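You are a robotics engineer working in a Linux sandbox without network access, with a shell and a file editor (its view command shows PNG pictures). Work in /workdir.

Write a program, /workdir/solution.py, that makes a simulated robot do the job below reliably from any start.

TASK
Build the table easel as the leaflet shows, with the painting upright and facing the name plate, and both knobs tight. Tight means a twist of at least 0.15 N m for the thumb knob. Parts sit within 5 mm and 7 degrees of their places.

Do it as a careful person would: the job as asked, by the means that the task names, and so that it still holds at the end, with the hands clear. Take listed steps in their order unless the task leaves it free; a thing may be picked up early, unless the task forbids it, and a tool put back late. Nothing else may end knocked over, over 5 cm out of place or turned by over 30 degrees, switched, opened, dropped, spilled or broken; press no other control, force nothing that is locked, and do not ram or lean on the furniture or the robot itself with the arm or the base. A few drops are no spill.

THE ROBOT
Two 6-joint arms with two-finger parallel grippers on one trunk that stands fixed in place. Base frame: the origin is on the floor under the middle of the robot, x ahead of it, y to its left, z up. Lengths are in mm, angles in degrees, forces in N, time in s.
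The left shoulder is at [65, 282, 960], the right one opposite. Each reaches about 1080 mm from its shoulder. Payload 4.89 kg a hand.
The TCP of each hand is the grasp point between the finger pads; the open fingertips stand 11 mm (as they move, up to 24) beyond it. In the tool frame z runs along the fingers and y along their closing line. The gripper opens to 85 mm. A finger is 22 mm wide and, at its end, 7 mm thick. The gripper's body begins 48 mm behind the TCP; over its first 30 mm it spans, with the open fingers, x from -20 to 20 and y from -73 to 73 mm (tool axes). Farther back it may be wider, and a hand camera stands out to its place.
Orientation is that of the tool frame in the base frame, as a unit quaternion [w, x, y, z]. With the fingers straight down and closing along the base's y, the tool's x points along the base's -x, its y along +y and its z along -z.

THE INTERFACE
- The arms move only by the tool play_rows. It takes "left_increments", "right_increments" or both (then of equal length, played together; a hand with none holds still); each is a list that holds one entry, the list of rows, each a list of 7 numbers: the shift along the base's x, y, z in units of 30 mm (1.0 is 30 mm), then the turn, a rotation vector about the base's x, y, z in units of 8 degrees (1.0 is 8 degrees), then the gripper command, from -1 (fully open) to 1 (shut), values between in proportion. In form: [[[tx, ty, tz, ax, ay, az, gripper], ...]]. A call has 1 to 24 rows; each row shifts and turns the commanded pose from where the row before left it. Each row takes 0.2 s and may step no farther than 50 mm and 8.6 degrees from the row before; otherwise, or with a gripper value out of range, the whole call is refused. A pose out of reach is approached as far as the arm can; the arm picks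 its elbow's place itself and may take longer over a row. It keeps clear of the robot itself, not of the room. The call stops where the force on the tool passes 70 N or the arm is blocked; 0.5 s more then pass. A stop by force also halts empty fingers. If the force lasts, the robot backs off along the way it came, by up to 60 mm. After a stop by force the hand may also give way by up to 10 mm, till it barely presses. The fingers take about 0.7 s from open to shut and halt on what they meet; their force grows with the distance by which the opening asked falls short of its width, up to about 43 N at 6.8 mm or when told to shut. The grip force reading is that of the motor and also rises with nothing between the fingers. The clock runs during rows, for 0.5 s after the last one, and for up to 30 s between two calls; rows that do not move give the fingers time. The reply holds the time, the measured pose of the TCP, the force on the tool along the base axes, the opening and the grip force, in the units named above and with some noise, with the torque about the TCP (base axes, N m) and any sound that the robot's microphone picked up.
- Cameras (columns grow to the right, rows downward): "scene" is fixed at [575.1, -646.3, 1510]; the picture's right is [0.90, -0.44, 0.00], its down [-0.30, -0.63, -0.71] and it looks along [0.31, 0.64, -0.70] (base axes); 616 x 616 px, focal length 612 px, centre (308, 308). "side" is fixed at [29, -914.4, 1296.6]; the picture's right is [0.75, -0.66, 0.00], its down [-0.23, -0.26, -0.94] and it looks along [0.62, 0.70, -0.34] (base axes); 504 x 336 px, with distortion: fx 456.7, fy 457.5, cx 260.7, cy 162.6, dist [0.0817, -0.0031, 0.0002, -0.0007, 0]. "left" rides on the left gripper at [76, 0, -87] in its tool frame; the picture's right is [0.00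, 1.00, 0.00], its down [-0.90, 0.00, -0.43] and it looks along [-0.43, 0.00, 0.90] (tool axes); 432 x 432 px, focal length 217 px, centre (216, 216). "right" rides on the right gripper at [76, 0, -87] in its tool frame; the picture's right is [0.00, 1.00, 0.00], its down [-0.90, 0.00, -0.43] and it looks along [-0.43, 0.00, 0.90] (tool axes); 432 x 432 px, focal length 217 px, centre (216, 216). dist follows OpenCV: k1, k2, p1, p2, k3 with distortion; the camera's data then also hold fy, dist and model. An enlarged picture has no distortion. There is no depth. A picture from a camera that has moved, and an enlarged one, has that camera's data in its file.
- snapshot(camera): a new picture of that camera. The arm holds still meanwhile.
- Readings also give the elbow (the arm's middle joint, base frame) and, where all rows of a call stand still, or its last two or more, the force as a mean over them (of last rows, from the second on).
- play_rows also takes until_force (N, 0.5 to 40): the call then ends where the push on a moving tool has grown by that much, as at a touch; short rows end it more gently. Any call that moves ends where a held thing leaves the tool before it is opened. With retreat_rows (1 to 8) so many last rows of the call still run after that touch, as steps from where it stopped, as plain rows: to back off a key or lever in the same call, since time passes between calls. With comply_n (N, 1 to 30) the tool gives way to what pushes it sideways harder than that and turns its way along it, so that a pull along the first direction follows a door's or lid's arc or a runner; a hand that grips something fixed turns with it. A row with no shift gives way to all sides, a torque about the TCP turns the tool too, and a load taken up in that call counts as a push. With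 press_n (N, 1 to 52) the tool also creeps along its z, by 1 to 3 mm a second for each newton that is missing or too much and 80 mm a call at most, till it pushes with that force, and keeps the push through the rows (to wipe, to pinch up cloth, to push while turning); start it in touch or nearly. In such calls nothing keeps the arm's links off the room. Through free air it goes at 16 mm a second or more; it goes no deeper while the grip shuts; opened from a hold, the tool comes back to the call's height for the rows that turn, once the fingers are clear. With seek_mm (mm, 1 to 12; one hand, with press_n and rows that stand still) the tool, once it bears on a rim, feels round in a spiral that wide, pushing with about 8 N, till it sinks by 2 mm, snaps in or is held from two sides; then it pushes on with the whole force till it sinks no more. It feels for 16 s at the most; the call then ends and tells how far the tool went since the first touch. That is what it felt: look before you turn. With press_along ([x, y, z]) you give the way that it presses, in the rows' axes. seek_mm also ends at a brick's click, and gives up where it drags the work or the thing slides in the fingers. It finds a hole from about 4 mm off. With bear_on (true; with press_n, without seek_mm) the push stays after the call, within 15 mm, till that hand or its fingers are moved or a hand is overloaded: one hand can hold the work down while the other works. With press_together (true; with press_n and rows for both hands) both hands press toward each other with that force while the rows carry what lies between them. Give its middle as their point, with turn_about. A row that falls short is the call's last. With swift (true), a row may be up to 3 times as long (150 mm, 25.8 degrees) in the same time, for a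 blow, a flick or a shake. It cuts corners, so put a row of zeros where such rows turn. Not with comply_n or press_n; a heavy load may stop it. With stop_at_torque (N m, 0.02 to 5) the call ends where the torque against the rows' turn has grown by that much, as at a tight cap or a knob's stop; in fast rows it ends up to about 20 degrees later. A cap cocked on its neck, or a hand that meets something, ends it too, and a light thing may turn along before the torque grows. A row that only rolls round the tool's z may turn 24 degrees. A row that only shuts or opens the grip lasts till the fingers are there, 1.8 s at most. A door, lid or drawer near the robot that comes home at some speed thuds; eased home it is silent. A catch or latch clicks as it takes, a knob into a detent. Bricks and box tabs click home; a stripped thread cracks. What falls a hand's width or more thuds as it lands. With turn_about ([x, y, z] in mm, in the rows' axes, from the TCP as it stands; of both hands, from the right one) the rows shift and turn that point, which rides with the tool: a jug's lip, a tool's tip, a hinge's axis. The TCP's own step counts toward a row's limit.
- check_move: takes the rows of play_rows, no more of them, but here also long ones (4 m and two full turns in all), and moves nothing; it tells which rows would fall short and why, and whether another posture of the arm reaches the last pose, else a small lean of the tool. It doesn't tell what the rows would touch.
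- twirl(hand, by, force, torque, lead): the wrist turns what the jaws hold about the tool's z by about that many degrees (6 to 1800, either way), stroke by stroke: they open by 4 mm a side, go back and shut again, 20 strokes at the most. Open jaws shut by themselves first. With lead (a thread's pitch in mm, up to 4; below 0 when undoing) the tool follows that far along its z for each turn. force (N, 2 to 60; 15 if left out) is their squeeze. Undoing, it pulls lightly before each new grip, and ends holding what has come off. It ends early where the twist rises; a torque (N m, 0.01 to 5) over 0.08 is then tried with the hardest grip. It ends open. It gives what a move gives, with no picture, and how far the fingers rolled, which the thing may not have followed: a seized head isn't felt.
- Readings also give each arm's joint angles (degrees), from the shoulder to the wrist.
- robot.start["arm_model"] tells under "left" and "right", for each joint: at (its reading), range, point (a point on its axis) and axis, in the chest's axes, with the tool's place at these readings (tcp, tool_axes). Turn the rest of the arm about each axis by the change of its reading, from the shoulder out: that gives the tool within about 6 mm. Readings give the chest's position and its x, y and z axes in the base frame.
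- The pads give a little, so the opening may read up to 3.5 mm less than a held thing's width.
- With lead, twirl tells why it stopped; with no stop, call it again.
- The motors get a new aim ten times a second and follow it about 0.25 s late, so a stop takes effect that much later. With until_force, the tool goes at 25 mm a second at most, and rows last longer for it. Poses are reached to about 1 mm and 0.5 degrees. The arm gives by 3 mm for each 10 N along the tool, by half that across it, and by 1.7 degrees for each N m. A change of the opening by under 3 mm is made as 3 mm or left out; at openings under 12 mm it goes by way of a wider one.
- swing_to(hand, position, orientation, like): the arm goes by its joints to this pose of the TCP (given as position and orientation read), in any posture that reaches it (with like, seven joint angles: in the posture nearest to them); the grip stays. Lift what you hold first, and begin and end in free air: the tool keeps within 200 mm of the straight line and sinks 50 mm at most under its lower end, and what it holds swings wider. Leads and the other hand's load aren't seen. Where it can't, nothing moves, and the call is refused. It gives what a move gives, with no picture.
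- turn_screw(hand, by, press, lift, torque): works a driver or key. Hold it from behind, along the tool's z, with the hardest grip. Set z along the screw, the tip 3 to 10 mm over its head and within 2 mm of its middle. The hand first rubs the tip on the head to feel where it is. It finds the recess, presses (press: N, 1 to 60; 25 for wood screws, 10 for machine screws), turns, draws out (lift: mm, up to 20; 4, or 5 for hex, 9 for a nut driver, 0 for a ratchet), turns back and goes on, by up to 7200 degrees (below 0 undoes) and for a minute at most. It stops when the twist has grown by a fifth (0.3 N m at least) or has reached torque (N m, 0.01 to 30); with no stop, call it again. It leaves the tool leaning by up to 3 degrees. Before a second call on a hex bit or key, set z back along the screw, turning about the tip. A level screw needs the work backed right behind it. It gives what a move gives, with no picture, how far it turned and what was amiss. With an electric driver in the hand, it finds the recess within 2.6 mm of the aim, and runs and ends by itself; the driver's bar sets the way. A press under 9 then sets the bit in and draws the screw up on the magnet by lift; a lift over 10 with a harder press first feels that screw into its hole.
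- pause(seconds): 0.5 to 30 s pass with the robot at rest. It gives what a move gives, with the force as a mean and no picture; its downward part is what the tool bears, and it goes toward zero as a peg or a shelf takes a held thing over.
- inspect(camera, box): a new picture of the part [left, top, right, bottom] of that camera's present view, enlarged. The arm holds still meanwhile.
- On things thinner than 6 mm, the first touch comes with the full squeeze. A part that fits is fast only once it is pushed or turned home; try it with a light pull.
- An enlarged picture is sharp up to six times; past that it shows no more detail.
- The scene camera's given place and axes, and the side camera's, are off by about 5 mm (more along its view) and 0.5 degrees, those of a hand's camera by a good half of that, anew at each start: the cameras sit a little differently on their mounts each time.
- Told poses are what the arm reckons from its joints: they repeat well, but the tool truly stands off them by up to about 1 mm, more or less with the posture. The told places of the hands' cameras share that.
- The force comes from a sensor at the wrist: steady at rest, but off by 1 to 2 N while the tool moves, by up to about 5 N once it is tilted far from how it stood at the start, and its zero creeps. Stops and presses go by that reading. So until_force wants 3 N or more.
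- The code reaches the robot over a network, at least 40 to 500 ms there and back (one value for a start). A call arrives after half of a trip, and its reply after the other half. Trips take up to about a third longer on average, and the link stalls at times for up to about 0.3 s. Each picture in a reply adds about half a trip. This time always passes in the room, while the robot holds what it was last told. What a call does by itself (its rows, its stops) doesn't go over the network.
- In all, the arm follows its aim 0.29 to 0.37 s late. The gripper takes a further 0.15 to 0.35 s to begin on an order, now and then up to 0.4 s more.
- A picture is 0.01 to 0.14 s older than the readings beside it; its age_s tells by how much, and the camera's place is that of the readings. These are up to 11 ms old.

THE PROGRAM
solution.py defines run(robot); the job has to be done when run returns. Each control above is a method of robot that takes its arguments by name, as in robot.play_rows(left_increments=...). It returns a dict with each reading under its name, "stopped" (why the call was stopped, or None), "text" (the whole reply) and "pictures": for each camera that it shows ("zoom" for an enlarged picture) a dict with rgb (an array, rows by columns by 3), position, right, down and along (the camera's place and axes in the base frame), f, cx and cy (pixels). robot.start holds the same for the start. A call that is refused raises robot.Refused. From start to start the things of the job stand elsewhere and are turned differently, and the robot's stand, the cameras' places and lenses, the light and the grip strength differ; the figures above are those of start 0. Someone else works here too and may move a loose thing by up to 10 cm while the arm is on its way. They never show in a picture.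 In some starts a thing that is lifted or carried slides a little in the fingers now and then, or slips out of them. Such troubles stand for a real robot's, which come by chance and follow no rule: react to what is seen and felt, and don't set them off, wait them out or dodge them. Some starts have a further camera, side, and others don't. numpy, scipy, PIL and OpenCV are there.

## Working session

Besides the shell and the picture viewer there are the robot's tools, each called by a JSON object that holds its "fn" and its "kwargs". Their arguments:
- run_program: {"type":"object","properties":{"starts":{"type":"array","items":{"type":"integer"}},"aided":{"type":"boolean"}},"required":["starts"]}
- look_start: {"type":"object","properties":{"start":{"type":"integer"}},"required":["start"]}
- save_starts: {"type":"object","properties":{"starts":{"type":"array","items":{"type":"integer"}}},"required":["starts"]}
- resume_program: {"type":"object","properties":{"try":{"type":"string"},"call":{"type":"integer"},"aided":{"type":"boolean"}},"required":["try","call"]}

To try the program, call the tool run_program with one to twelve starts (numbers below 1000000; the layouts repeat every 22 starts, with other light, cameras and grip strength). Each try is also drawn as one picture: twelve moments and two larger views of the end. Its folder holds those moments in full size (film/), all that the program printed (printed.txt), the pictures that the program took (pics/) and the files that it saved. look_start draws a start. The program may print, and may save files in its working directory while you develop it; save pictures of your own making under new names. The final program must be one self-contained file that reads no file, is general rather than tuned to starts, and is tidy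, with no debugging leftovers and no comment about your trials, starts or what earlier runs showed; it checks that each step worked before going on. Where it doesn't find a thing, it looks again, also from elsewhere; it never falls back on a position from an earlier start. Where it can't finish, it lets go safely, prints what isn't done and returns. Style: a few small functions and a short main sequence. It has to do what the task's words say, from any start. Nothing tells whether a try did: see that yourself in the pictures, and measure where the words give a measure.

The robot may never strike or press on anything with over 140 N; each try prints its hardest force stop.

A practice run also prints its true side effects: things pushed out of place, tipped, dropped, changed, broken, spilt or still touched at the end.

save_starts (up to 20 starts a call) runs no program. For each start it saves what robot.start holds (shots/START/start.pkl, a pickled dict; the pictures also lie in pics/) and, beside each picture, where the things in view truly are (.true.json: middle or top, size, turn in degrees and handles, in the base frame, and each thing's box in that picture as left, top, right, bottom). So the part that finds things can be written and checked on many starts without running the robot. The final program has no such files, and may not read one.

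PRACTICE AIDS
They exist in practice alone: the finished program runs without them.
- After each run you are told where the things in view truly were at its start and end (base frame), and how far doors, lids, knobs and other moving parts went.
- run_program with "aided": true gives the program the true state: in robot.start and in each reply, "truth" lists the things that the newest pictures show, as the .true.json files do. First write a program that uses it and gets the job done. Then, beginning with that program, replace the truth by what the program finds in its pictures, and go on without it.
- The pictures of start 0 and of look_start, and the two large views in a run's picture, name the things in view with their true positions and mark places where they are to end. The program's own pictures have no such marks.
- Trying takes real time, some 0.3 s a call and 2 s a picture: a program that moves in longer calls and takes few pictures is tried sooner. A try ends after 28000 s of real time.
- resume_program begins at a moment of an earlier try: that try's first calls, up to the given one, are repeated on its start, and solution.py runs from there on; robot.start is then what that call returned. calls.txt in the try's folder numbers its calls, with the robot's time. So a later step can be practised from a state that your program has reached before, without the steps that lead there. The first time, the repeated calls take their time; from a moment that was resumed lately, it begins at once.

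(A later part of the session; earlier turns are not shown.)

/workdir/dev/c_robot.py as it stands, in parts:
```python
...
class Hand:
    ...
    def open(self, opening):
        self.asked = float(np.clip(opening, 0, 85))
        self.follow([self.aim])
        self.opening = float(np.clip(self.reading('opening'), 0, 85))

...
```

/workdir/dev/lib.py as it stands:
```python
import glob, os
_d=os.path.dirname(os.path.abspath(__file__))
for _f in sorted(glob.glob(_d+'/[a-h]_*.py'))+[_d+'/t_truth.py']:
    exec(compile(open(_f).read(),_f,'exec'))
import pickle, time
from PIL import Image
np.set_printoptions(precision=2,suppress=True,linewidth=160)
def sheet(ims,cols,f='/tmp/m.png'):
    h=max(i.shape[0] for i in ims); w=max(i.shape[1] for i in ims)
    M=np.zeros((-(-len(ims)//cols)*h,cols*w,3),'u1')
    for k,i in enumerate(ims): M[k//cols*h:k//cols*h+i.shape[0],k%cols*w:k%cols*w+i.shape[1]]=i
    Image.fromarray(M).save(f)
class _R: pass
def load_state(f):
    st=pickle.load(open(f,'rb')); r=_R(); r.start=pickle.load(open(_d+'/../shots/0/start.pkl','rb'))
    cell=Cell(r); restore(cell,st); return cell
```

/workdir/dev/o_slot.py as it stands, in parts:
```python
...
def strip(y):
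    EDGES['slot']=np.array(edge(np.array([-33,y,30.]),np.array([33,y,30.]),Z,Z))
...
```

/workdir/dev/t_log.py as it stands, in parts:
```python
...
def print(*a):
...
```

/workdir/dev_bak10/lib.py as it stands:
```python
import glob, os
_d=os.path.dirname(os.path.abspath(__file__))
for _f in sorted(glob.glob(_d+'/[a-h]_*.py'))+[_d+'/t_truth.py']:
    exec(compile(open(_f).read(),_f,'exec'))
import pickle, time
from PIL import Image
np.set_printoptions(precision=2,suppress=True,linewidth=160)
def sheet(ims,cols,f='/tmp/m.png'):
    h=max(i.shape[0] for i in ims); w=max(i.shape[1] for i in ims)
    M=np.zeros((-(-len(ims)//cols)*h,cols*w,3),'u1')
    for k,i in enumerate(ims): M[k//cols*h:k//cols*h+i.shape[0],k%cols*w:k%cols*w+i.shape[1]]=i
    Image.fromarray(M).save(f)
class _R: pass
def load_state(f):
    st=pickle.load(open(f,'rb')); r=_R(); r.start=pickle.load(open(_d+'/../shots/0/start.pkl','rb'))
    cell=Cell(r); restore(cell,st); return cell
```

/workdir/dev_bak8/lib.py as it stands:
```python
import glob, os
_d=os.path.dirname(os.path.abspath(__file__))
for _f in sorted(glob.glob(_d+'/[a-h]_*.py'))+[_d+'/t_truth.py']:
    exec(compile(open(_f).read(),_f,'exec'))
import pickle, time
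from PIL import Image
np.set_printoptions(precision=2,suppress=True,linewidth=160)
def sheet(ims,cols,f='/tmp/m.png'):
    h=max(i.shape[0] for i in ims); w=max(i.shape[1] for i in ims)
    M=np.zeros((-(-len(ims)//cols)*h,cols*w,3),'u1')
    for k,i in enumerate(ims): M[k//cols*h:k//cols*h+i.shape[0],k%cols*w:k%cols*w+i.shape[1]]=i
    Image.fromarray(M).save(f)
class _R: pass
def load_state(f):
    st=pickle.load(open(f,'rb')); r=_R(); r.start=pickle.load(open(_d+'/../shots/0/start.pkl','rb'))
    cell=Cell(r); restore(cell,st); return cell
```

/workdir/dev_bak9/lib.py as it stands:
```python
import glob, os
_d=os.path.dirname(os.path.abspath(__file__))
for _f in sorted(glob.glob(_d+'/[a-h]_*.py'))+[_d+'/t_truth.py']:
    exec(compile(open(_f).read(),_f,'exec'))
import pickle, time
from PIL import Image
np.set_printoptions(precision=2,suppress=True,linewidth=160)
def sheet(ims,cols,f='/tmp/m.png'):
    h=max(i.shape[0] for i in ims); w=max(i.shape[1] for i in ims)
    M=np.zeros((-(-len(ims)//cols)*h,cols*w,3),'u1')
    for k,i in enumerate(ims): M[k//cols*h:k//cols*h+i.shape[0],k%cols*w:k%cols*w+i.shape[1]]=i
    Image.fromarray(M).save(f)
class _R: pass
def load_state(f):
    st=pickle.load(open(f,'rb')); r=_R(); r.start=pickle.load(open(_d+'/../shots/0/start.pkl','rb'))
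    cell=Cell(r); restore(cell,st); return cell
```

```bash
cd /workdir/dev && cat b_vision.py e_find.py; cat o_right.py o_peck.py
```

```text
# ---------------------------------------------------------------- fitting parts to pictures

class View:
    """A picture, its camera's pose, and the balls of the robot that may hide things in it."""

    def __init__(self, picture, eye, balls):
        self.rgb, self.eye, self.balls = picture['rgb'], eye, balls
        self.f, self.centre = picture['f'], np.array([picture['cx'], picture['cy']]) - 0.5

    @cached_property
    def image(self):
        return 16 * np.sqrt(self.rgb.astype(np.float32) + 8)

    def project(self, points):
        p = carry(inv(self.eye), points)
        return self.centre + self.f * p[..., :2] / np.maximum(p[..., 2:], 1)

    def sample(self, pixels):
        u, v = np.clip(pixels, -9, 9999).astype(np.float32).reshape(len(pixels), -1, 2).transpose(2, 0, 1)
        values = cv2.remap(self.image, u, v, cv2.INTER_LINEAR, borderMode=cv2.BORDER_REPLICATE)
        return values.reshape(*pixels.shape[:-1], 3)

    def shows(self, points, border=5):
        """Which points lie in the picture and not behind the robot."""
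        pixels = self.project(points)
        inside = ((pixels > border) & (pixels < np.array(self.rgb.shape[1::-1]) - border)).all(1)
        rays, balls = points[inside] - self.eye[:3, 3], self.balls[:, :3] - self.eye[:3, 3]
        along = np.clip(rays @ balls.T, 0, (rays ** 2).sum(1, keepdims=True)) / norm(rays, axis=1, keepdims=True)
        miss = (balls ** 2).sum(1) - 2 * along * (rays @ balls.T) / norm(rays, axis=1, keepdims=True) + along ** 2
        inside[inside] = (miss > (self.balls[:, 3] + 1) ** 2).all(1)
        return inside


def visible_edges(part, view, others):
    """Points, some 2 pixels apart, and directions of those edges of a part that the view shows."""
    samples, eye = EDGES[part.kind], view.eye[:3, 3]
    sight = carry(inv(part.T), eye) - samples[:, :3]
    one, two = ((samples[:, k:k + 3] * sight).sum(1) / norm(sight, axis=1) for k in (6, 9))
    samples = samples[(one * two < 0) | ((np.minimum(one, two) > 0.2) & (samples[:, 12] == 0))]
    points, directions = carry(part.T, samples[:, :3]), samples[:, 3:6] @ part.T[:3, :3].T
    run = np.cumsum(np.minimum(norm(view.project(points + directions) - view.project(points), axis=1), 2))
    seen = np.diff(run // 2, prepend=0) > 0
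    seen[seen] = view.shows(points[seen])
    seen[seen] = ~Solids([part, *others]).hide(eye, points[seen])
    return points[seen], directions[seen]


def edge_profiles(part, views, others, reach, most=800):
    """For visible edge points: pixels moved per unit twist, and the contrast across the edge."""
    gains, profiles = [np.zeros((0, 6))], [np.zeros((0, 2 * reach + 1))]
    edges = [visible_edges(part, view, others) for view in views]
    every = sum(len(points) for points, _ in edges) // most + 1
    for view, (points, directions) in zip(views, edges):
        points, directions = points[::every], directions[::every]
        if not len(points):
            continue
        pixels = view.project(points)
        along = view.project(points + directions) - pixels
        along /= norm(along, axis=1, keepdims=True) + 1e-9
        across = along[:, ::-1] * (1, -1)
        gain = np.stack([((view.project(points + 0.01 * e) - pixels) * across).sum(1) for e in (X, Y, Z)], 1) * 100
        grid = (pixels[:, None, None] + np.arange(-reach - 3, reach + 4)[:, None, None] * across[:, None, None]
                + np.arange(-2, 3)[:, None] * along[:, None, None])
        contrast = norm(gaussian_filter1d(view.sample(grid).mean(2), 1.0, axis=1, order=1), axis=2)[:, 3:-3]
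        gains.append(np.c_[gain, np.cross(points, gain)])
        profiles.append(contrast)
    return np.vstack(gains), np.vstack(profiles)


def edge_offsets(profiles, width):
    """Where the nearest clear edge lies in each profile (pixels), and how much it is trusted."""
    reach, rows = profiles.shape[1] // 2, np.arange(len(profiles))
    middle = profiles[:, 1:-1]
    peaks = middle * (middle >= profiles[:, :-2]) * (middle > profiles[:, 2:])
    best = (peaks * np.exp(-0.5 * (np.arange(1 - reach, reach) / width) ** 2)).argmax(1)
    a, b, c = (profiles[rows, best + k] for k in range(3))
    offsets = best + 1 - reach + np.clip(0.5 * (c - a) / (2 * b - a - c + 1e-6), -0.5, 0.5)
    clear = peaks[rows, best] ** 2 / (peaks[rows, best] ** 2 + 3.0 ** 2)
    return offsets, clear / (1 + (offsets / (0.6 * width)) ** 2) ** 2


def say(gains):
    """Each edge point's share in telling the freedoms apart: a few end points may outweigh a long side."""
    share = (gains @ inv(gains.T @ gains + 30 * np.eye(gains.shape[1])) * gains).sum(1)
    share = np.minimum(share, 15 * share.mean()) + 0.25 * share.mean()
    return share / share.sum()


def best_steps(part, views, others, freedoms):
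    """Distinct moves within the freedoms, best first, that lay the most edge points on contrast."""
    gains = edge_profiles(part, views, others, 1)[0] @ freedoms.T
    if len(gains) < 8:
        return
    reach = int(min(150, np.abs(gains).sum(1).max())) + 4
    chosen = np.searchsorted(np.cumsum(say(gains)), np.arange(0.5, 250) / 250)
    gains, profiles = gains[chosen], edge_profiles(part, views, others, reach)[1][chosen]
    spans, pitch = np.percentile(np.abs(gains), 90, axis=0), 1.5
    while np.prod(2 * (spans // pitch) + 1) > 12000:
        pitch *= 1.1
    slack = int(pitch * 0.5)
    support = maximum_filter1d(profiles / (profiles + 6.0), 2 * slack + 1, axis=1)
    support = gaussian_filter1d(support, 0.5 + slack / 2, axis=1)
    axes = [np.arange(-n, n + 1) / max(n, 1) for n in spans // pitch]
    grid = np.stack(np.meshgrid(*axes), -1).reshape(-1, len(axes))
    columns = np.clip(np.rint(grid @ gains.T).astype(int) + reach, 0, 2 * reach)
    score = support[np.arange(len(gains)), columns].mean(1) * (1 - 0.02 * (grid ** 2).sum(1))
    while score.max() > 0:
        best = score.argmax()
        yield grid[best]
        score[np.percentile(np.abs(columns - columns[best]), 85, axis=1) < 1.5 * pitch + 2] = 0


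def match(part, views, others, freedoms=None):
    """The share of a part's visible edges that the views show where they should be."""
    gains, profiles = edge_profiles(part, views, others, 9)
    if len(gains) < 8:
        return 0.0
    offsets, trust = edge_offsets(profiles, 1.5)
    weights = None if freedoms is None else say(gains @ freedoms.T)
    return np.average((trust > 0.12) / (1 + (offsets / 1.3) ** 6), weights=weights)


def fit(part, views, others, freedoms, tries=4, noise=2.0):
    """Moves a part onto its edges in the views, and gives its match there.

    freedoms are twists, each as large as its doubt; noise is the doubt of an edge point in pixels.
    """
    freedoms, best = np.array(freedoms), (0.0, 0.0, part.T)
    for moved in islice(best_steps(part, views, others, freedoms), tries):
        guess = Part(part.kind, flow(moved @ freedoms) @ part.T)
        moved = moved + 0.3 * next(best_steps(guess, views, others, 0.3 * freedoms), 0)
        for width in (4.0, 3.0, 2.0, 2.0, 1.5):
            guess.T = flow(moved @ freedoms) @ part.T
            gains, profiles = edge_profiles(guess, views, others, 9)
            offsets, trust = edge_offsets(profiles, width)
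            gains = gains @ freedoms.T
            weighted = gains.T * trust / noise ** 2
            moved += np.linalg.solve(weighted @ gains + np.eye(len(moved)), weighted @ offsets - moved)
        guess.T = flow(moved @ freedoms) @ part.T
        quality = match(guess, views, others, freedoms)
        best = max(best, (quality - 0.003 * moved @ moved, quality, guess.T), key=lambda option: option[0])
        if quality > 0.97:
            break
    _, quality, part.T = best
    return quality


def lying(part, mm=8.0, degrees=5.0, tilt=0.3, height=0.3):
    """Freedoms of a part that rests on something level: the doubts of place, turn, tilt and height."""
    foot = part.at()
    return [twist(mm * X), twist(mm * Y), twist(axis=degrees * Z, about=part.middle()), twist(height * Z),
            twist(axis=tilt * X, about=foot), twist(axis=tilt * Y, about=foot)]


def true_lens(picture, mount):
    """Where a hand's camera truly sits in the tool frame, from how it sees the open fingers."""
    view, fingers = View(picture, mount, np.zeros((0, 4))), Part('fingers', np.eye(4))
    fit(fingers, [view], [], [twist(mm) for mm in (7 * X, 5 * Y, 9 * Z)])
    freedoms = [twist(2 * e) for e in (X, Y, Z)] + [twist(axis=0.25 * e, about=mount[:3, 3]) for e in (X, Y, Z)]
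    quality = fit(fingers, [view], [], freedoms, noise=0.5)
    return inv(fingers.T) @ mount if quality > 0.7 else None


# ---------------------------------------------------------------- finding the parts

PITCH = 2.5
GRID = np.stack(np.meshgrid(np.arange(530, 1180, PITCH), np.arange(-700, 700, PITCH), indexing='ij'), -1)
# Colours against the table's wood, as logarithms: red over green, blue over green, green.
COLOURS = {'base': (0.06, 0.12, -0.31), 'ledge': (-0.81, 0.34, 0.22), 'bar': (0.24, -0.14, 0.1),
           'rail': (0.02, 0.17, -0.19), 'collar': (-0.05, -0.39, 0.37), 'knob': (0.6, 0.17, -0.39),
           'post block': (0.04, -0.02, 0.25), 'panel block': (0.02, 0.0, 0.3)}
HUES, SPREAD = np.float32([[1, 0, 0], [-1, -1, 1], [0, 1, 0]]), np.float32((0.08, 0.08, 0.25))
# Where parts stand in their blocks.
RACKS = {'post block': {'post 1': (55, 0, 6), 'post 2': (-55, 0, 6), 'crest': (0, 0, 17)},
         'panel block': {'painting': (0, 35, 6), 'plate': (0, -35, 8)}}


class Overhead:
    """The table as seen from straight above, put together from several views."""

    def __init__(self, views):
        self.views, self.weights, self.tints = views, [], []
        coarse = np.dstack([GRID[::4, ::4], np.full(GRID[::4, ::4].shape[:2], TABLE + 15)])
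        for view in views:
            shown = view.shows(coarse.reshape(-1, 3)).reshape(coarse.shape[:2]).astype(np.uint8)
            weight = cv2.erode(shown, None) * (400 / norm(coarse - view.eye[:3, 3], axis=2)) ** 4
            self.weights.append(cv2.resize(weight.astype(np.float32), GRID.shape[1::-1])[..., None])
            wood = (shown > 0) & (abs(coarse[..., :2] - (800, 0.7 * view.eye[1, 3])) < (160, 250)).all(2)
            self.tints.append(np.median(view.sample(view.project(coarse[wood])), axis=0))

    def photo(self, height):
        """The colours, in the terms of COLOURS, of what lies at this height."""
        points = np.dstack([GRID, np.full(GRID.shape[:2], TABLE + height)])
        logs = sum(2 * np.log(view.sample(view.project(points)) / tint) * weight
                   for view, weight, tint in zip(self.views, self.weights, self.tints)) / (sum(self.weights) + 1e-4)
        return logs @ HUES


def mean_at(image, offsets):
    """For each cell of the grid, the image's mean at these offsets (mm) from it."""
    steps, (rows, columns) = np.rint(offsets[:, :2] / PITCH).astype(int) + 100, image.shape
    padded = np.pad(image, 100)
    return sum(padded[i:i + rows, j:j + columns] for i, j in steps) / len(steps)


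def peaks(score, yaws, count):
    """Poses on the table with the highest scores, well apart; score maps a turn to a grid of them."""
    scores = np.array([score(turn(yaw * Z)) for yaw in yaws])
    best = scores.max(0)
    for _ in range(count):
        i, j = np.unravel_index(best.argmax(), best.shape)
        yield best[i, j], shift(*GRID[i, j], TABLE) @ turn(yaws[scores[:, i, j].argmax()] * Z)
        best[norm(GRID - GRID[i, j], axis=2) < 15] = 0


def candidates(overhead, kind):
    """Poses at which a part's colour fills the outline of its top and ends there."""
    lx, ly, lz = SIZE[kind]
    photo, colour = overhead.photo(lz), np.float32(COLOURS[kind])
    spread = SPREAD + 0.3 * abs(colour) * (1, 1, 0)
    likeness = cv2.GaussianBlur(np.exp(-0.5 * (((photo - colour) / spread) ** 2).sum(2)), None, 0.7)
    along = np.linspace(0.2, 0.8, 3)[:, None] if lx < 50 else np.linspace(0.06, 0.94, 12)[:, None]
    inner, outer = ([a + along * (b - a) for a, b in zip(ring, np.roll(ring, -1, 0))]
                    for ring in (oblong(lx + d, ly + d, 0) for d in (-10 if kind == 'knob' else -7, 7)))

    def score(R):
        steps = [mean_at(likeness, carry(R, a)) - mean_at(likeness, carry(R, b)) for a, b in zip(inner, outer)]
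        return np.prod(np.maximum(steps, 0.03), axis=0) ** 0.25

    yaws = {'knob': (0,), 'collar': range(0, 90, 10)}.get(kind, range(0, 180, 3))
    return peaks(score, yaws, 18 if kind in RACKS else 4)


def find_leaflet(overhead):
    """The standing leaflet, known by the white of its foot."""
    photo = overhead.photo(0)
    white = ((photo[..., 1] > 0.15) & (photo[..., 2] > 0.15)).astype(np.float32)
    foot = np.array([(-90, y, 0) for y in np.linspace(-200, 200, 21)])
    before = np.r_[foot - 16 * X, [(-85, y, 0) for y in (-240, -225, 225, 240)]]
    score, T = next(peaks(lambda R: mean_at(white, carry(R, foot + 96 * X)) - mean_at(white, carry(R, before + 96 * X)),
                          range(-30, 31, 3), 1))
    return Part('leaflet', T @ shift(x=96)) if score > 0.4 else None


def table_extent(overhead, parts):
    """The table's two corners (x, y): from the parts outward, as far as wood is seen."""
    grey = np.where(sum(overhead.weights)[..., 0] < 1e-3, 1, overhead.photo(0)[..., 1])
    points = np.array([part.middle() for part in parts if part.kind != 'leaflet'])
    xs, ys, low, high = GRID[:, 0, 0], GRID[0, :, 1], points.min(0), points.max(0)
    rows = xs[np.percentile(grey[:, abs(ys) < 400], 35, axis=1) > 0.06]
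    columns = ys[np.percentile(grey[abs(xs - 800) < 150], 35, axis=0) > 0.06]
    return np.array([(rows[rows < low[0]].max(initial=xs[0]) + PITCH, columns[columns < low[1]].max(initial=ys[0])),
                     (max(high[0] + 30, 1000), columns[columns > high[1]].min(initial=ys[-1]))])


def kind_of(name):
    return name.rstrip(' 12')


def best_group(overhead, name, riders, strays, others, last):
    """The likeliest part of this name with the riders that stand on it, or nothing; strays may have left it."""
    kind, views, taken, best = kind_of(name), overhead.views, Solids(others), (0, {})
    guesses = list(candidates(overhead, kind)) + ([(0.3, last.T)] if last and name not in SEATS else [])
    for (score, T), yaw in product(guesses, (0, 180) if name not in SEATS else (0,)):
        part = Part(kind, T @ turn(yaw * Z))
        if score < 0.12 or taken.distance(part.points()).min() < -5 or taken.distance(part.middle()[None])[0] < 3:
            continue
        group = {n: Part(kind_of(n), part.T @ shift(*at)) for n, at in riders.items()}
        freedoms = lying(part, 5, 4 if SIZE[kind][0] > 50 else 15, 1, 1)
        quality = fit(part, views, others + list(group.values()), freedoms, 1)
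        group = {name: part} | {n: Part(kind_of(n), part.T @ shift(*at)) for n, at in riders.items()}
        shown = [match(group[n], views, others + [p for p in group.values() if p is not group[n]]) for n in riders]
        weights = [0.2 if n in strays else 1 for n in riders]
        support = (quality + np.average(shown, weights=weights)) / 2 if riders else quality
        if support > 0.6:
            unmoved = last is not None and norm(part.at() - last.at()) < 12
            best = max(best, (support + score / 2 + 0.3 * unmoved, group), key=lambda option: option[0])
    return best[1]


def identify(cell, overhead, strays=()):
    """Finds all parts anew, the strays last, and gives the names of the others that it misses."""
    leaflet, missing = find_leaflet(overhead), []
    found = {'leaflet': leaflet} if leaflet else {}
    names = ('base', 'ledge', 'bar', 'rail', *RACKS, 'collar 1', 'collar 2', 'knob 1', 'knob 2')
    for name in sorted(names, key=strays.__contains__):
        if name not in cell.seated:
            riders = {n: at for n, at in RACKS.get(name, SEATS if name == 'base' else {}).items()
                      if (n in cell.seated) == (name == 'base')}
            twins = [part for n, part in cell.parts.items() if part.kind == kind_of(name) and n not in (name, *strays)]
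            group = best_group(overhead, name, riders, strays, [*found.values(), *twins], cell.parts.get(name))
            missing += [] if group or name in strays else [name]
            found.update(group)
    cell.parts.update(found)
    return missing
from lib import *
import sys, lib
def tilt(T): return round(float(np.degrees(np.arccos(np.clip(T[2,2],-1,1)))))
def camlean(T): return (180-tilt(T))*(-1 if T[2,0]>0 else 1)
def play(cell,name):
    part=cell.parts[name]; site=cell.parts['base'].T; out=[]; t=time.time(); start=part.middle()[:2].round()
    for _ in range(8):
        c,h,g,goal=plan_seating(cell,name,site)
        if h: out.append('SEAT %s c%.0f w%.0f %d>%d'%(h.name[0],c,g.width,camlean(part.T@g.T),camlean(goal@g.T))); break
        spot,h,g=plan_relocation(cell,name,site,Solids([]))
        if spot is None and abs(part.T[2,:3]).max()<0.99 and (plan:=plan_shove(cell,part)):
            out.append('[shove %s %s by %s]'%(plan[0].name[0],plan[1][:3,3].round(),plan[2].round()))
            part.T=shift(*plan[2])@part.T
            axis=abs(part.T[2,:3]).argmax(); part.T=turn(np.degrees(np.cross(part.T[:3,axis],Z))/part.T[2,axis],part.middle())@part.T
            part.T=shift(z=TABLE-part.points()[:,2].min())@part.T
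            continue
        if spot is None:
            def fake(cell,n,site,lane):
                s,h,g=plan_relocation(cell,n,site,lane); out.append('(%s %s)'%(n,'NO' if s is None else s[:2,3].round()))
                if s is not None: cell.parts[n].T=s
            lib.relocate=fake
            path=clear_lane(cell,part,site)
            full=len(path)
            try: path,h,press,op=plan_slide(cell,part,path)
            except Trouble as e: out.append('STUCK %d'%len(path)); break
            part.T=path[-1]; out.append('[slide %s %d %s]'%(h.name[0],len(path),part.middle()[:2].round()))
            if len(path)==full:
                axis=abs(part.T[2,:3]).argmax(); part.T=turn(np.degrees(np.cross(part.T[:3,axis],Z))/part.T[2,axis],part.middle())@part.T
                part.T=shift(z=TABLE-part.points()[:,2].min())@part.T
            continue
        out.append('[%s c%.0f w%.0f %d>%d tilt %d %s]'%(h.name[0],g.cost,g.width,camlean(part.T@g.T),camlean(spot@g.T),tilt(spot),spot[:2,3].round()) if h else 'DRAG'); part.T=sunk_flat(Part(part.kind,spot)).T
    print(name,start,' '.join(out),'%.0fs'%(time.time()-t),flush=True)
if __name__=='__main__':
  rng=np.random.default_rng(int(sys.argv[1]))
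  for f in sys.argv[2:]:
    run,name,*st=f.split(':'); name=name.replace('_',' ')
    if st: play(load_state(f'../runs/{run}/state_{st[0]}.pkl'),name); continue
    prev=(['site']+list(SEATS))[list(SEATS).index(name)].replace(' ','')
    cell=load_state(f'../runs/{run}/state_{prev}.pkl'); site=cell.parts['base'].T; kind=kind_of(name); part=cell.parts[name]; home=part.middle()
    ways={'post':[90*X],'crest':[90*X],'plate':[90*X,-90*X,180*X,0*X],'collar':[90*X],'knob':[90*X,180*X,45*X,130*X],'painting':[90*X,-90*X]}.get(kind,[90*X,180*X,20*Y])
    for way in ways:
      for rep in range(2):
        while True:
            T=shift(*(home[:2]+rng.uniform(0,0.7)*(site[:2,3]-home[:2])+rng.normal(0,70,2)))@turn(rng.uniform(0,360)*Z)@resting(kind,way)
            if cell.solids(but=[part]).distance(Part(kind,T).points()).min()>1 and on_table(cell,Part(kind,T).points(),0): break
        keep={n:p.T for n,p in cell.parts.items()}; part.T=T; play(cell,name)
        for n in keep: cell.parts[n].T=keep[n]
from lib import *
import sys
kind=sys.argv[1]; lead={'plate':'base','crest':'rail','painting':'ledge','post':'base'}[kind]; seat={'plate':(0,SLOT_LINE,20),'crest':(0,0,3),'painting':(0,0,6),'post':(0,0,0)}[kind]
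for d in sorted(glob.glob('../runs/0[123]*_start*')):
    if not os.path.exists(d+'/fits.pkl') or int(d.split('/')[-1][:3])<17: continue
    try: F=pickle.load(open(d+'/fits.pkl','rb'))
    except Exception: continue
    out=[]; prev=None
    for f in F:
        if f['caller']=='sight_bearer' and f['kind']==lead: prev=f; out.append('|'); first=True; continue
        if f['kind']==kind and f['caller']=='check_hold' and prev is not None:
            R=inv(prev['after']@shift(*seat))@f['after']
            if first: first=False; tool_=f['views'][0]['tool']; continue
            if abs(R[0,3])>6 or abs(R[1,3])>6: continue
            y=(heading(R)+90)%180-90
            out.append('%s(%.1f,%.1f %.1f)'%('IN' if R[2,3]<4 else '',R[0,3],R[1,3],y))
            cam=(inv(prev['after'])@f['views'][0]['eye'])[:3,3]-seat
    if any('(' in o for o in out): print(d[8:],'cam',cam.round(),' '.join(out).strip('| '))
```

```bash
cd /workdir && python3 - <<'E'
import glob,re
acc=[];rej=[]
for f in sorted(glob.glob('runs/0[23]*_start*/log.txt')):
    L=open(f).read().splitlines()
    cur=None
    for l in L:
        if l.startswith('  pick knob'): cur=[]
        elif cur is not None and 'peck above seat' in l: cur.append(float(l.split()[-1]))
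        elif cur is not None and 'sight_bearer post' in l and cur: cur.append('|')
        elif cur is not None and (l.startswith('   twirl') or l.startswith('Trying')):
            out=[];rail=None
            for c in cur:
                if c=='|': rail=None; out.append('|')
                elif rail is None: rail=c; out.append('r%.1f'%c)
                else: out.append('%.1f'%(c-rail))
            if cur: print(f[5:17],' '.join(out),l[:70].strip())
            cur=None
E
ls runs | tail -30; cat dev/t_seek.py; cat dev/t_resume.py
```

```text
020_start17/ r1.0 5.9 twirl 1100.0 7 None 627.1 [655.3, -79.0, 958.5]
020_start17/ r0.7 6.8 twirl 1090.0 7 None 831.7 [726.2, 77.3, 958.3]
020_start26/ r0.5 5.7 twirl 960.0 6 None 663.5 [641.1, 168.8, 956.8]
020_start26/ r0.5 7.7 7.6 7.6 7.7 7.7 | r0.3 6.0 twirl 980.0 6 None 906.5 [751.5, 31.5, 957.6]
020_start27/ r1.1 5.4 twirl 970.0 6 None 593.0 [810.0, -77.4, 956.1]
020_start27/ r1.0 5.8 twirl 960.0 6 None 817.8 [726.2, 79.5, 956.9]
020_start38/ r0.5 4.6 twirl 970.0 6 None 577.6 [823.3, -93.7, 953.2]
020_start38/ r0.6 7.7 7.0 4.5 twirl 1140.0 7 None 793.2 [752.6, 62.6, 957.1]
020_start40/ r1.0 6.0 twirl 990.0 7 None 528.3 [849.0, -76.1, 957.6]
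020_start40/ r1.1 5.7 twirl 980.0 6 None 727.5 [726.3, 50.0, 956.5]
020_start47/ r0.7 5.8 twirl 970.0 6 None 553.8 [787.5, -55.4, 956.5]
020_start47/ r0.5 8.0 8.0 5.7 twirl 1140.0 7 None 772.4 [705.8, 99.6, 957.3]
020_start6/l r0.4 5.2 twirl 1130.0 7 None 597.9 [749.4, -102.8, 954.7]
020_start6/l r0.6 7.7 7.6 7.7 7.5 7.6 | r0.6 5.7 twirl 1120.0 7 None 839.5 [715.7, 69.2, 957.3]
020_start69/ r1.0 6.0 twirl 1130.0 7 None 571.3 [727.7, -47.0, 955.7]
020_start69/ r0.8 5.7 twirl 1120.0 7 None 777.8 [691.9, 126.0, 955.6]
026_start114 r0.8 5.1 twirl 1120.0 7 None 677.1 [666.5, 146.3, 955.8]
026_start114 r0.9 6.7 twirl 230.0 2 the grip shut on nothing 1064.7 [693.7, -23.5, 956.9]
026_start114 r1.0 5.9 twirl 990.0 7 None 1422.0 [689.5, -27.5, 956.6]
026_start115 r0.8 5.7 twirl 970.0 6 None 929.3 [810.5, -77.7, 955.8]
026_start115 r1.0 7.7 7.5 7.7 7.6 7.7 | r0.8 5.8 twirl 960.0 6 None 1202.1 [726.2, 81.3, 952.4]
026_start116 r0.9 5.6 twirl 1130.0 7 None 940.2 [743.9, -109.9, 955.5]
026_start116 r0.9 7.9 7.6 5.9 twirl 1120.0 7 None 1161.5 [720.8, 67.6, 955.8]
026_start120 r1.2 5.9 twirl 1020.0 7 None 876.7 [631.3, -41.2, 956.4]
026_start120 r-1.7 5.7 twirl 1030.0 7 None 1082.8 [809.9, -47.9, 952.3]
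026_start121 r-0.2 6.0 twirl 1050.0 7 None 703.4 [799.5, -18.7, 956.4]
026_start125 r0.6 6.0 twirl 1020.0 7 None 1268.1 [811.8, -50.8, 955.9]
026_start125 r0.8 5.9 twirl 1020.0 7 None 1469.5 [637.0, -14.5, 957.3]
028_start126 r1.2 5.9 twirl 970.0 6 None 1082.7 [823.3, -96.8, 956.6]
028_start126 r0.7 5.9 twirl 1140.0 7 None 1297.3 [754.4, 60.7, 953.7]
028_start129 r0.9 5.7 twirl 1030.0 7 None 1152.6 [809.0, -60.4, 956.6]
028_start129 r1.0 5.8 twirl 1020.0 7 None 1352.8 [632.9, -45.0, 956.0]
028_start132 r0.2 5.8 twirl 1010.0 7 None 1049.2 [661.3, 166.4, 956.9]
028_start132 r1.0 7.6 5.7 twirl 970.0 6 None 1400.0 [769.3, 25.8, 955.8]
028_start133 r1.0 5.9 twirl 1010.0 7 None 756.4 [654.0, 195.8, 957.1]
028_start133 r1.0 5.8 twirl 980.0 6 None 957.9 [778.3, 70.9, 955.9]
028_start134 r0.8 7.9 5.9 twirl 960.0 6 None 832.2 [782.6, -1.3, 956.2]
028_start136 r0.6 5.9 twirl 960.0 6 None 830.2 [664.9, 167.6, 957.1]
028_start136 r0.8 5.8 twirl 980.0 6 None 1029.9 [773.5, 30.5, 956.5]
033_start147 r0.4 Trying again: forced drop of bar.
033_start147
033_start148
033_start149
034_start150
034_start151
034_start152
034_start153
034_start154
034_start155
034_start156
034_start157
034_start158
034_start159
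034_start160
034_start161
035_start125
035_start136
035_start150
035_start153
035_start154
035_start157
035_start158
035_start160
036_start125
036_start150
036_start153
036_start154
036_start157
036_start158
036_start160


def _rel(cell, part, lead):
    a, b = _true_of(part), _true_of(cell.parts[lead])
    return None if not (a and b) else (np.array(a['centre']) - b['centre']) @ cell.parts[lead].T[:3, :3]


def experiment(cell, name, offsets):
    site = cell.parts['base'].T
    _, hand, grip, goal = plan_seating(cell, name, site)
    if hand is None:
        return print('no plan', name)
    part, yaw = cell.parts[name], heading(inv(site) @ goal)
    lead = list(bearers(name))[0]
    pick(hand, part, grip)
    for k, (x, y, mode) in enumerate(offsets):
        if k % 3 == 0:
            if not hover(hand, name, yaw, []):
                print('hover failed'); continue
            seat, mouth = (T @ turn(yaw * Z) for T in seat_and_mouth(cell, name))
            hand.travel(shift(z=16) @ mouth @ inv(hand.hold))
        _peck(hand, mouth @ shift(x, y, 4), seat @ shift(x, y))
        s0 = _shortfall(hand, seat); p0 = (inv(seat) @ part.T)[:3, 3]; t0 = cell.readings['time_s']; l0 = _true_of(cell.parts[lead])
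        text = ''
        if s0 > 5 and mode:
            st = hand.follow([hand.aim] * 2, press_n=mode[1], press_along=[0, 0, -1], seek_mm=mode[0])
            text = '%s | %s' % (st, [l for l in cell.readings['text'].splitlines() if not l.startswith(('left_', 'right_', 'chest', 'time_s'))][:4] if k < 2 else '')
        s1 = _shortfall(hand, seat); R = inv(seat) @ part.T; l1 = _true_of(cell.parts[lead])
        print('EXP', name, 'lean', 180 - _tilt(hand.aim), (x, y, mode), 'peck %.1f' % s0, p0[:2], '-> %.1f' % s1, R[:2, 3], gap(np.eye(4), R)[1], 't %.1f' % (cell.readings['time_s'] - t0), 'lead', l0['centre'], l1['centre'], text[:400])
        if k < len(offsets) - 1:
            rise_to(hand, mouth[2, 3] + 16)
    let_go(hand, grip.width + 8, 40)
    part.T = seat_and_mouth(cell, name)[0] @ turn(yaw * Z)


def catch_thread(hand, seat, mouth, pecks):
    inward = hand.cell.parts['rail'].at() - seat[:3, 3]
    beside = shift(*35 * inward[:2] / norm(inward[:2]))
    def height(x, y):
        rail = _peck(hand, beside @ shift(z=6) @ mouth, beside @ seat)
        h = _peck(hand, mouth @ shift(x, y, rail - seat[2, 3] + 3), seat @ shift(x, y)) - rail
        print('EXP knob', (x, y), 'rail %.1f h %.1f' % (rail - seat[2, 3], h), hand.reading('force'))
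        return h
    for x, y in [(2.5, 0), (0, 1.5), (1.5, 0), (0, -1.5), (-1.5, 0)]:
        height(x, y)
    for x, y in pecks * 1.3:
        if 4 < height(x, y) < 6.4 and 4 < height(x, y) < 6.4:
            raise Trouble('harness ends here')
    return False


def _run(robot):
    cell = Cell(robot)
    try:
        for hand in cell.hands:
            calibrate(hand)
        take_stock(cell)
        see_through(cell, place_base)
        try:
            experiment(cell, 'plate', [(0, 1, None), (0, 1.5, None), (0, 0.5, None), (0, -0.7, (3, 8)), (1.5, 0.8, (3, 8)), (0, 2.7, (3, 8)), (-1.5, -1, (4, 5)), (0, 1, None), (0, 1, (3, 8))])
        except Trouble as e:
            print('EXP trouble', e); clear_hands(cell)
        for name in ('post 1', 'post 2', 'rail'):
            see_through(cell, install, name)
        try:
            experiment(cell, 'crest', [(0, 2.5, (4, 8)), (2.5, 0, (4, 8)), (0, 0, (4, 8))])
        except Trouble as e:
            print('EXP trouble', e); clear_hands(cell)
        install(cell, 'knob 1')
    except (Trouble, SystemError) as e:
        print('Not done', e)

LIMIT = 24 * 60


def run(robot):
    st = pickle.load(open('/workdir/runs/' + RESUME, 'rb'))
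    robot = Spy(robot)
    DEV['calls'] = st['calls']
    robot.start = st.get('start') or pickle.load(open('/workdir/shots/0/start.pkl', 'rb'))
    cell = DEV['cell'] = Cell(robot)
    restore(cell, st)
    cell.readings.update(robot.pause(seconds=0.5))
    try:
        job(cell)
    except Trouble as e:
        print('TROUBLE', e)
    finally:
        pickle.dump(DEV['fits'], open('fits.pkl', 'wb'))
```

```bash
cd /workdir/dev && python o_peck.py plate | cut -c1-260; echo; python o_peck.py crest | cut -c1-220
```

```text
020_start17 cam [  -0. -100.   90.] (0.1,-0.2 0.4) IN(0.2,0.9 0.4)
020_start26 cam [ -2.   4. 147.] (-0.4,3.3 -0.2) (-0.4,-1.5 0.1) (0.5,-0.6 0.2) (1.1,-4.5 0.2) (-0.6,-2.0 0.3) | IN(-0.3,-1.3 -0.0)
020_start27 cam [  -3. -106.   83.] IN(-0.3,1.1 0.1)
020_start38 cam [   1. -121.   71.] (0.4,-0.2 -0.3) (0.8,-0.3 -0.3) (0.2,-1.7 -0.3) (1.3,0.4 -0.2) (-0.8,-0.8 -0.3) | (0.0,0.6 -0.3) IN(0.5,0.8 -0.3)
020_start40 cam [   1. -105.   81.] (0.3,0.5 -0.1) (0.3,0.5 -0.1) (0.1,-0.3 -0.1) (1.1,-0.1 -0.1) (-0.8,0.3 -0.1) | (-0.2,-0.5 -0.1) IN(0.2,0.7 -0.1)
020_start47 cam [   2. -105.   86.] (-0.4,-0.1 -0.4) IN(-0.1,1.1 -0.5)
020_start6 cam [  -0. -115.   70.] (0.6,-0.2 -0.0) (-0.2,0.4 0.1) (-0.4,-1.6 0.0) (1.0,0.0 0.0) (-0.7,-0.5 0.0) | (-0.2,-0.3 0.1) (0.2,0.7 0.1) (-0.0,-0.9 0.1) (0.7,-0.0 0.0) (-0.7,0.3 0.0) IN(1.0,0.8 0.1)
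026_start125 cam [   2. -104.   83.] (0.5,0.3 0.4) (1.7,1.2 0.4) (0.9,-0.3 0.4) (1.9,0.6 0.4) (0.5,0.4 0.4) | (1.7,0.7 0.3) (1.2,1.1 0.3) (1.4,-0.4 0.3) (1.9,0.4 0.3) (-0.1,0.7 0.3) (1.8,1.2 0.3) (-0.1,-0.3 0.3) (2.5,-0.5 0.3) IN(-0.2,0.6 0.3)
028_start126 cam [   0. -107.   85.] IN(-0.3,0.8 -0.1)
028_start129 cam [ -0. -24. 142.] IN(0.0,1.1 -0.1)
028_start132 cam [  2.   8. 151.] (-0.9,0.1 0.4) (-0.6,2.5 0.3) IN(-0.6,0.0 0.4)
028_start133 cam [ -0. -98.  96.] IN(-0.1,1.0 -0.1)
028_start136 cam [   1. -109.   85.] (-0.8,-0.5 0.3) (-0.4,0.1 0.3) (-0.9,-1.2 0.3) (0.4,-0.6 0.3) (-1.0,-0.4 0.2) | (-0.2,-0.3 -0.0) (-0.2,0.4 -0.1) (-0.5,-1.2 0.4) (1.1,-0.2 0.3) (-0.8,-0.6 0.3) (1.1,0.3 0.2) (-0.1,-1.2 0.2) (1.2,-1.5 0.2) (-1.1,0.6 0.2) IN(
036_start125 cam [   2. -106.   81.] (1.6,1.7 0.0) (1.5,1.6 0.1) (0.9,2.2 0.3) (0.9,2.1 0.4) IN(0.9,1.2 0.1) IN(0.8,1.0 0.1) | (0.7,0.1 -0.0) IN(-0.4,2.1 0.1) (2.9,1.6 0.2) IN(-2.0,0.2 0.3) (1.0,3.2 -0.2) IN(-2.0,0.8 -0.1) | (-0.3,-0.7 0.1) IN(0.2,1.7 0.0) IN(
036_start150 cam [   2. -109.   71.] IN(-0.2,1.1 -0.1) IN(-0.2,1.2 -0.1) IN(-0.6,1.3 -0.2) IN(-0.6,1.5 -0.1) IN(-0.8,1.0 -0.1) IN(-0.7,1.0 -0.1) | (-0.6,-0.9 0.1) (-1.5,-3.6 0.7) (-2.0,1.3 1.3) IN(-2.7,-1.1 -0.4) (-0.1,3.4 -0.0) (2.1,5.8 -0.6) | (-2.2,-0.5 -0.
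036_start153 cam [   5. -116.   82.] IN(0.7,1.4 0.0) IN(0.7,1.3 0.0) IN(1.0,1.8 0.0) IN(1.1,1.9 0.0) IN(1.0,1.0 0.1) IN(1.0,1.1 0.1) | (0.6,-0.3 0.0) IN(1.2,1.0 -0.0) (1.8,2.2 0.0) IN(5.4,-1.5 -2.6) (1.6,-0.4 0.8) (-0.7,2.4 -0.1) | (-1.5,-0.5 -0.2) IN(2.4,-2.6
036_start154 cam [  -0. -126.   50.] IN(0.6,1.3 0.1) IN(0.6,1.3 0.0) IN(0.6,1.5 0.1) IN(0.6,1.6 0.0) IN(0.4,0.7 -0.0) IN(0.5,0.8 -0.0) | (0.4,-0.7 -0.1) IN(0.6,1.7 -0.0) (1.7,-0.6 -0.1) IN(2.1,1.0 0.1) (0.3,1.5 0.1) IN(2.8,-0.1 -0.0) | (-1.5,-2.1 0.1) IN(0.3,0
036_start157 cam [   3. -103.   89.] (-0.4,0.1 0.2) (-0.3,0.2 0.2) IN(-0.6,1.6 0.2) IN(-0.6,1.5 0.2) (-0.2,0.3 0.2) (-0.2,0.2 0.2) | (-0.2,-1.1 -0.1) IN(-1.4,2.6 -0.1) (0.8,1.0 -0.0) IN(-2.8,-0.5 0.1) (-0.6,2.8 0.1) (-1.8,5.9 -0.3) | (-2.4,-1.1 0.2) IN(-1.5,1.
036_start158 cam [  3.   9. 153.] IN(-0.8,-0.2 0.3) IN(-0.8,-0.2 0.3) (-1.1,0.4 0.2) (-1.2,0.3 0.2) IN(-0.7,-0.4 0.2) IN(-0.7,-0.4 0.2) | (-0.8,-1.9 0.3) (0.6,-4.6 2.4) (0.9,0.3 -0.1) IN(2.0,1.5 -0.1) (-0.2,2.5 -0.1) IN(2.3,3.9 0.4) | (-1.7,-1.7 -0.4) IN(-0.5,
036_start160 cam [  -3. -110.   82.] (0.6,1.9 -0.0) (0.4,1.9 0.1) (0.4,2.1 0.0) (0.3,2.0 0.1) IN(-0.2,1.6 0.1) IN(-0.2,1.5 0.1) | (-0.0,-0.2 0.0) IN(-1.7,3.1 0.1) (1.1,1.3 0.1) IN(-0.7,4.0 0.1) IN(-0.2,3.3 0.1) IN(-0.2,3.3 0.1) | (-1.5,-0.6 -0.1) IN(-1.2,1.6 0

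020_start17 cam [-79.  -1. 146.] IN(-0.4,0.0 -0.3)
020_start26 cam [ 75.   2. 142.] IN(0.4,-0.2 0.0)
020_start27 cam [102.   1. 121.] IN(-0.0,-0.8 0.3)
020_start38 cam [-78.   2. 145.] IN(-0.1,0.6 -0.0)
020_start40 cam [-81.  -0. 148.] (-1.4,0.2 0.3) IN(0.1,-0.8 0.3)
020_start47 cam [ 75.  -3. 141.] IN(1.2,-0.4 -0.1)
020_start6 cam [-78.   1. 145.] IN(-0.8,-0.0 -0.0)
020_start69 cam [-76.   1. 139.] IN(-1.4,-1.0 -0.1)
026_start125 cam [ 74.  -1. 139.] (-1.5,-0.0 -0.2) IN(0.0,0.9 -0.2)
028_start126 cam [   2. -137.   47.] (0.4,-0.2 0.4) (0.7,-0.7 0.4) (1.4,0.9 0.4) (-0.4,0.2 0.5) (1.6,0.1 0.5) | (0.7,-0.0 0.3) (1.0,-0.8 0.3) (1.3,1.0 0.3) (0.4,0.0 0.3) (1.6,0.2 0.3) (0.6,-1.0 0.3) (1.9,0.8 0.3) (0.5,0.
028_start129 cam [  1. 136.  15.] (-2.4,1.1 -0.1) (-1.9,-0.3 -0.1) (-1.9,2.6 -0.4) (-2.6,0.6 -0.4) IN(-0.6,3.4 -0.2)
028_start132 cam [ -1. 138.  34.] (0.3,1.6 0.1) (-0.2,1.8 -0.1) (-0.7,-1.2 0.0) (0.9,0.7 0.1) (-1.4,0.3 0.2) | (-0.6,1.0 -0.0) (-0.0,2.3 0.1) (-0.7,-0.9 0.2) (0.3,0.3 0.3) (-1.2,-0.1 0.4) (0.1,1.1 0.4) (-1.3,-0.3 -0.2) (
028_start133 cam [ -2. 135.  50.] (0.7,-0.1 0.4) (0.0,0.8 0.4) (0.1,-1.4 0.4) (1.0,-0.5 0.5) (-0.9,-0.2 0.5) | (0.1,0.2 0.4) (0.1,0.8 0.4) (-0.2,-0.6 0.4) (0.9,-0.1 0.5) (-1.4,0.4 0.4) (0.6,0.8 0.4) (-1.3,-0.8 0.4) (0.4,
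028_start136 cam [130.  -0.  54.] IN(3.7,-0.3 0.1)
036_start125 cam [ 78.  -1. 137.] (-0.5,2.1 0.1) IN(1.0,-0.2 0.1) IN(1.4,-0.2 0.1) IN(1.4,-0.3 0.2) IN(-0.5,0.1 0.1) IN(-0.6,0.1 0.1)
036_start150 cam [-77.   1. 137.] (0.1,2.7 -0.0) (-0.0,4.4 -0.7) (3.1,0.2 0.8) (2.2,1.2 0.0) IN(0.6,0.7 0.5) IN(0.6,0.9 0.6)
036_start153 cam [ 79.  -1. 139.] (0.8,-1.9 0.3) (-0.5,-1.2 -0.3) (-2.3,-0.1 0.2) (-3.2,1.2 0.2) IN(1.3,0.2 0.2) IN(1.3,0.3 0.2)
036_start154 cam [-82.  -1. 144.] (0.6,4.0 0.3) (-0.5,4.6 -0.7) (2.1,0.7 0.8) (1.6,1.9 -0.1) IN(0.1,-0.1 0.7) IN(-0.8,-0.1 0.7)
036_start157 cam [ 81.   7. 147.] (0.8,-4.5 -0.5) IN(-3.1,1.4 1.0) (-1.3,1.6 1.1) (-2.9,-0.3 0.9) (-2.6,-0.1 0.8)
036_start158 cam [ 82.   2. 146.] (-0.5,2.4 -0.1) (-1.9,2.2 -0.5) (3.1,-0.3 0.6) (1.9,-0.4 0.3) (0.4,-0.4 0.3) IN(-0.5,2.9 0.3)
036_start160 cam [ 75.   1. 152.] (-0.8,3.1 0.3) (-0.9,1.6 -0.5) (2.0,0.9 1.2) (1.3,-0.8 0.0) (0.0,1.6 1.0) (-0.3,-0.2 0.0)
```

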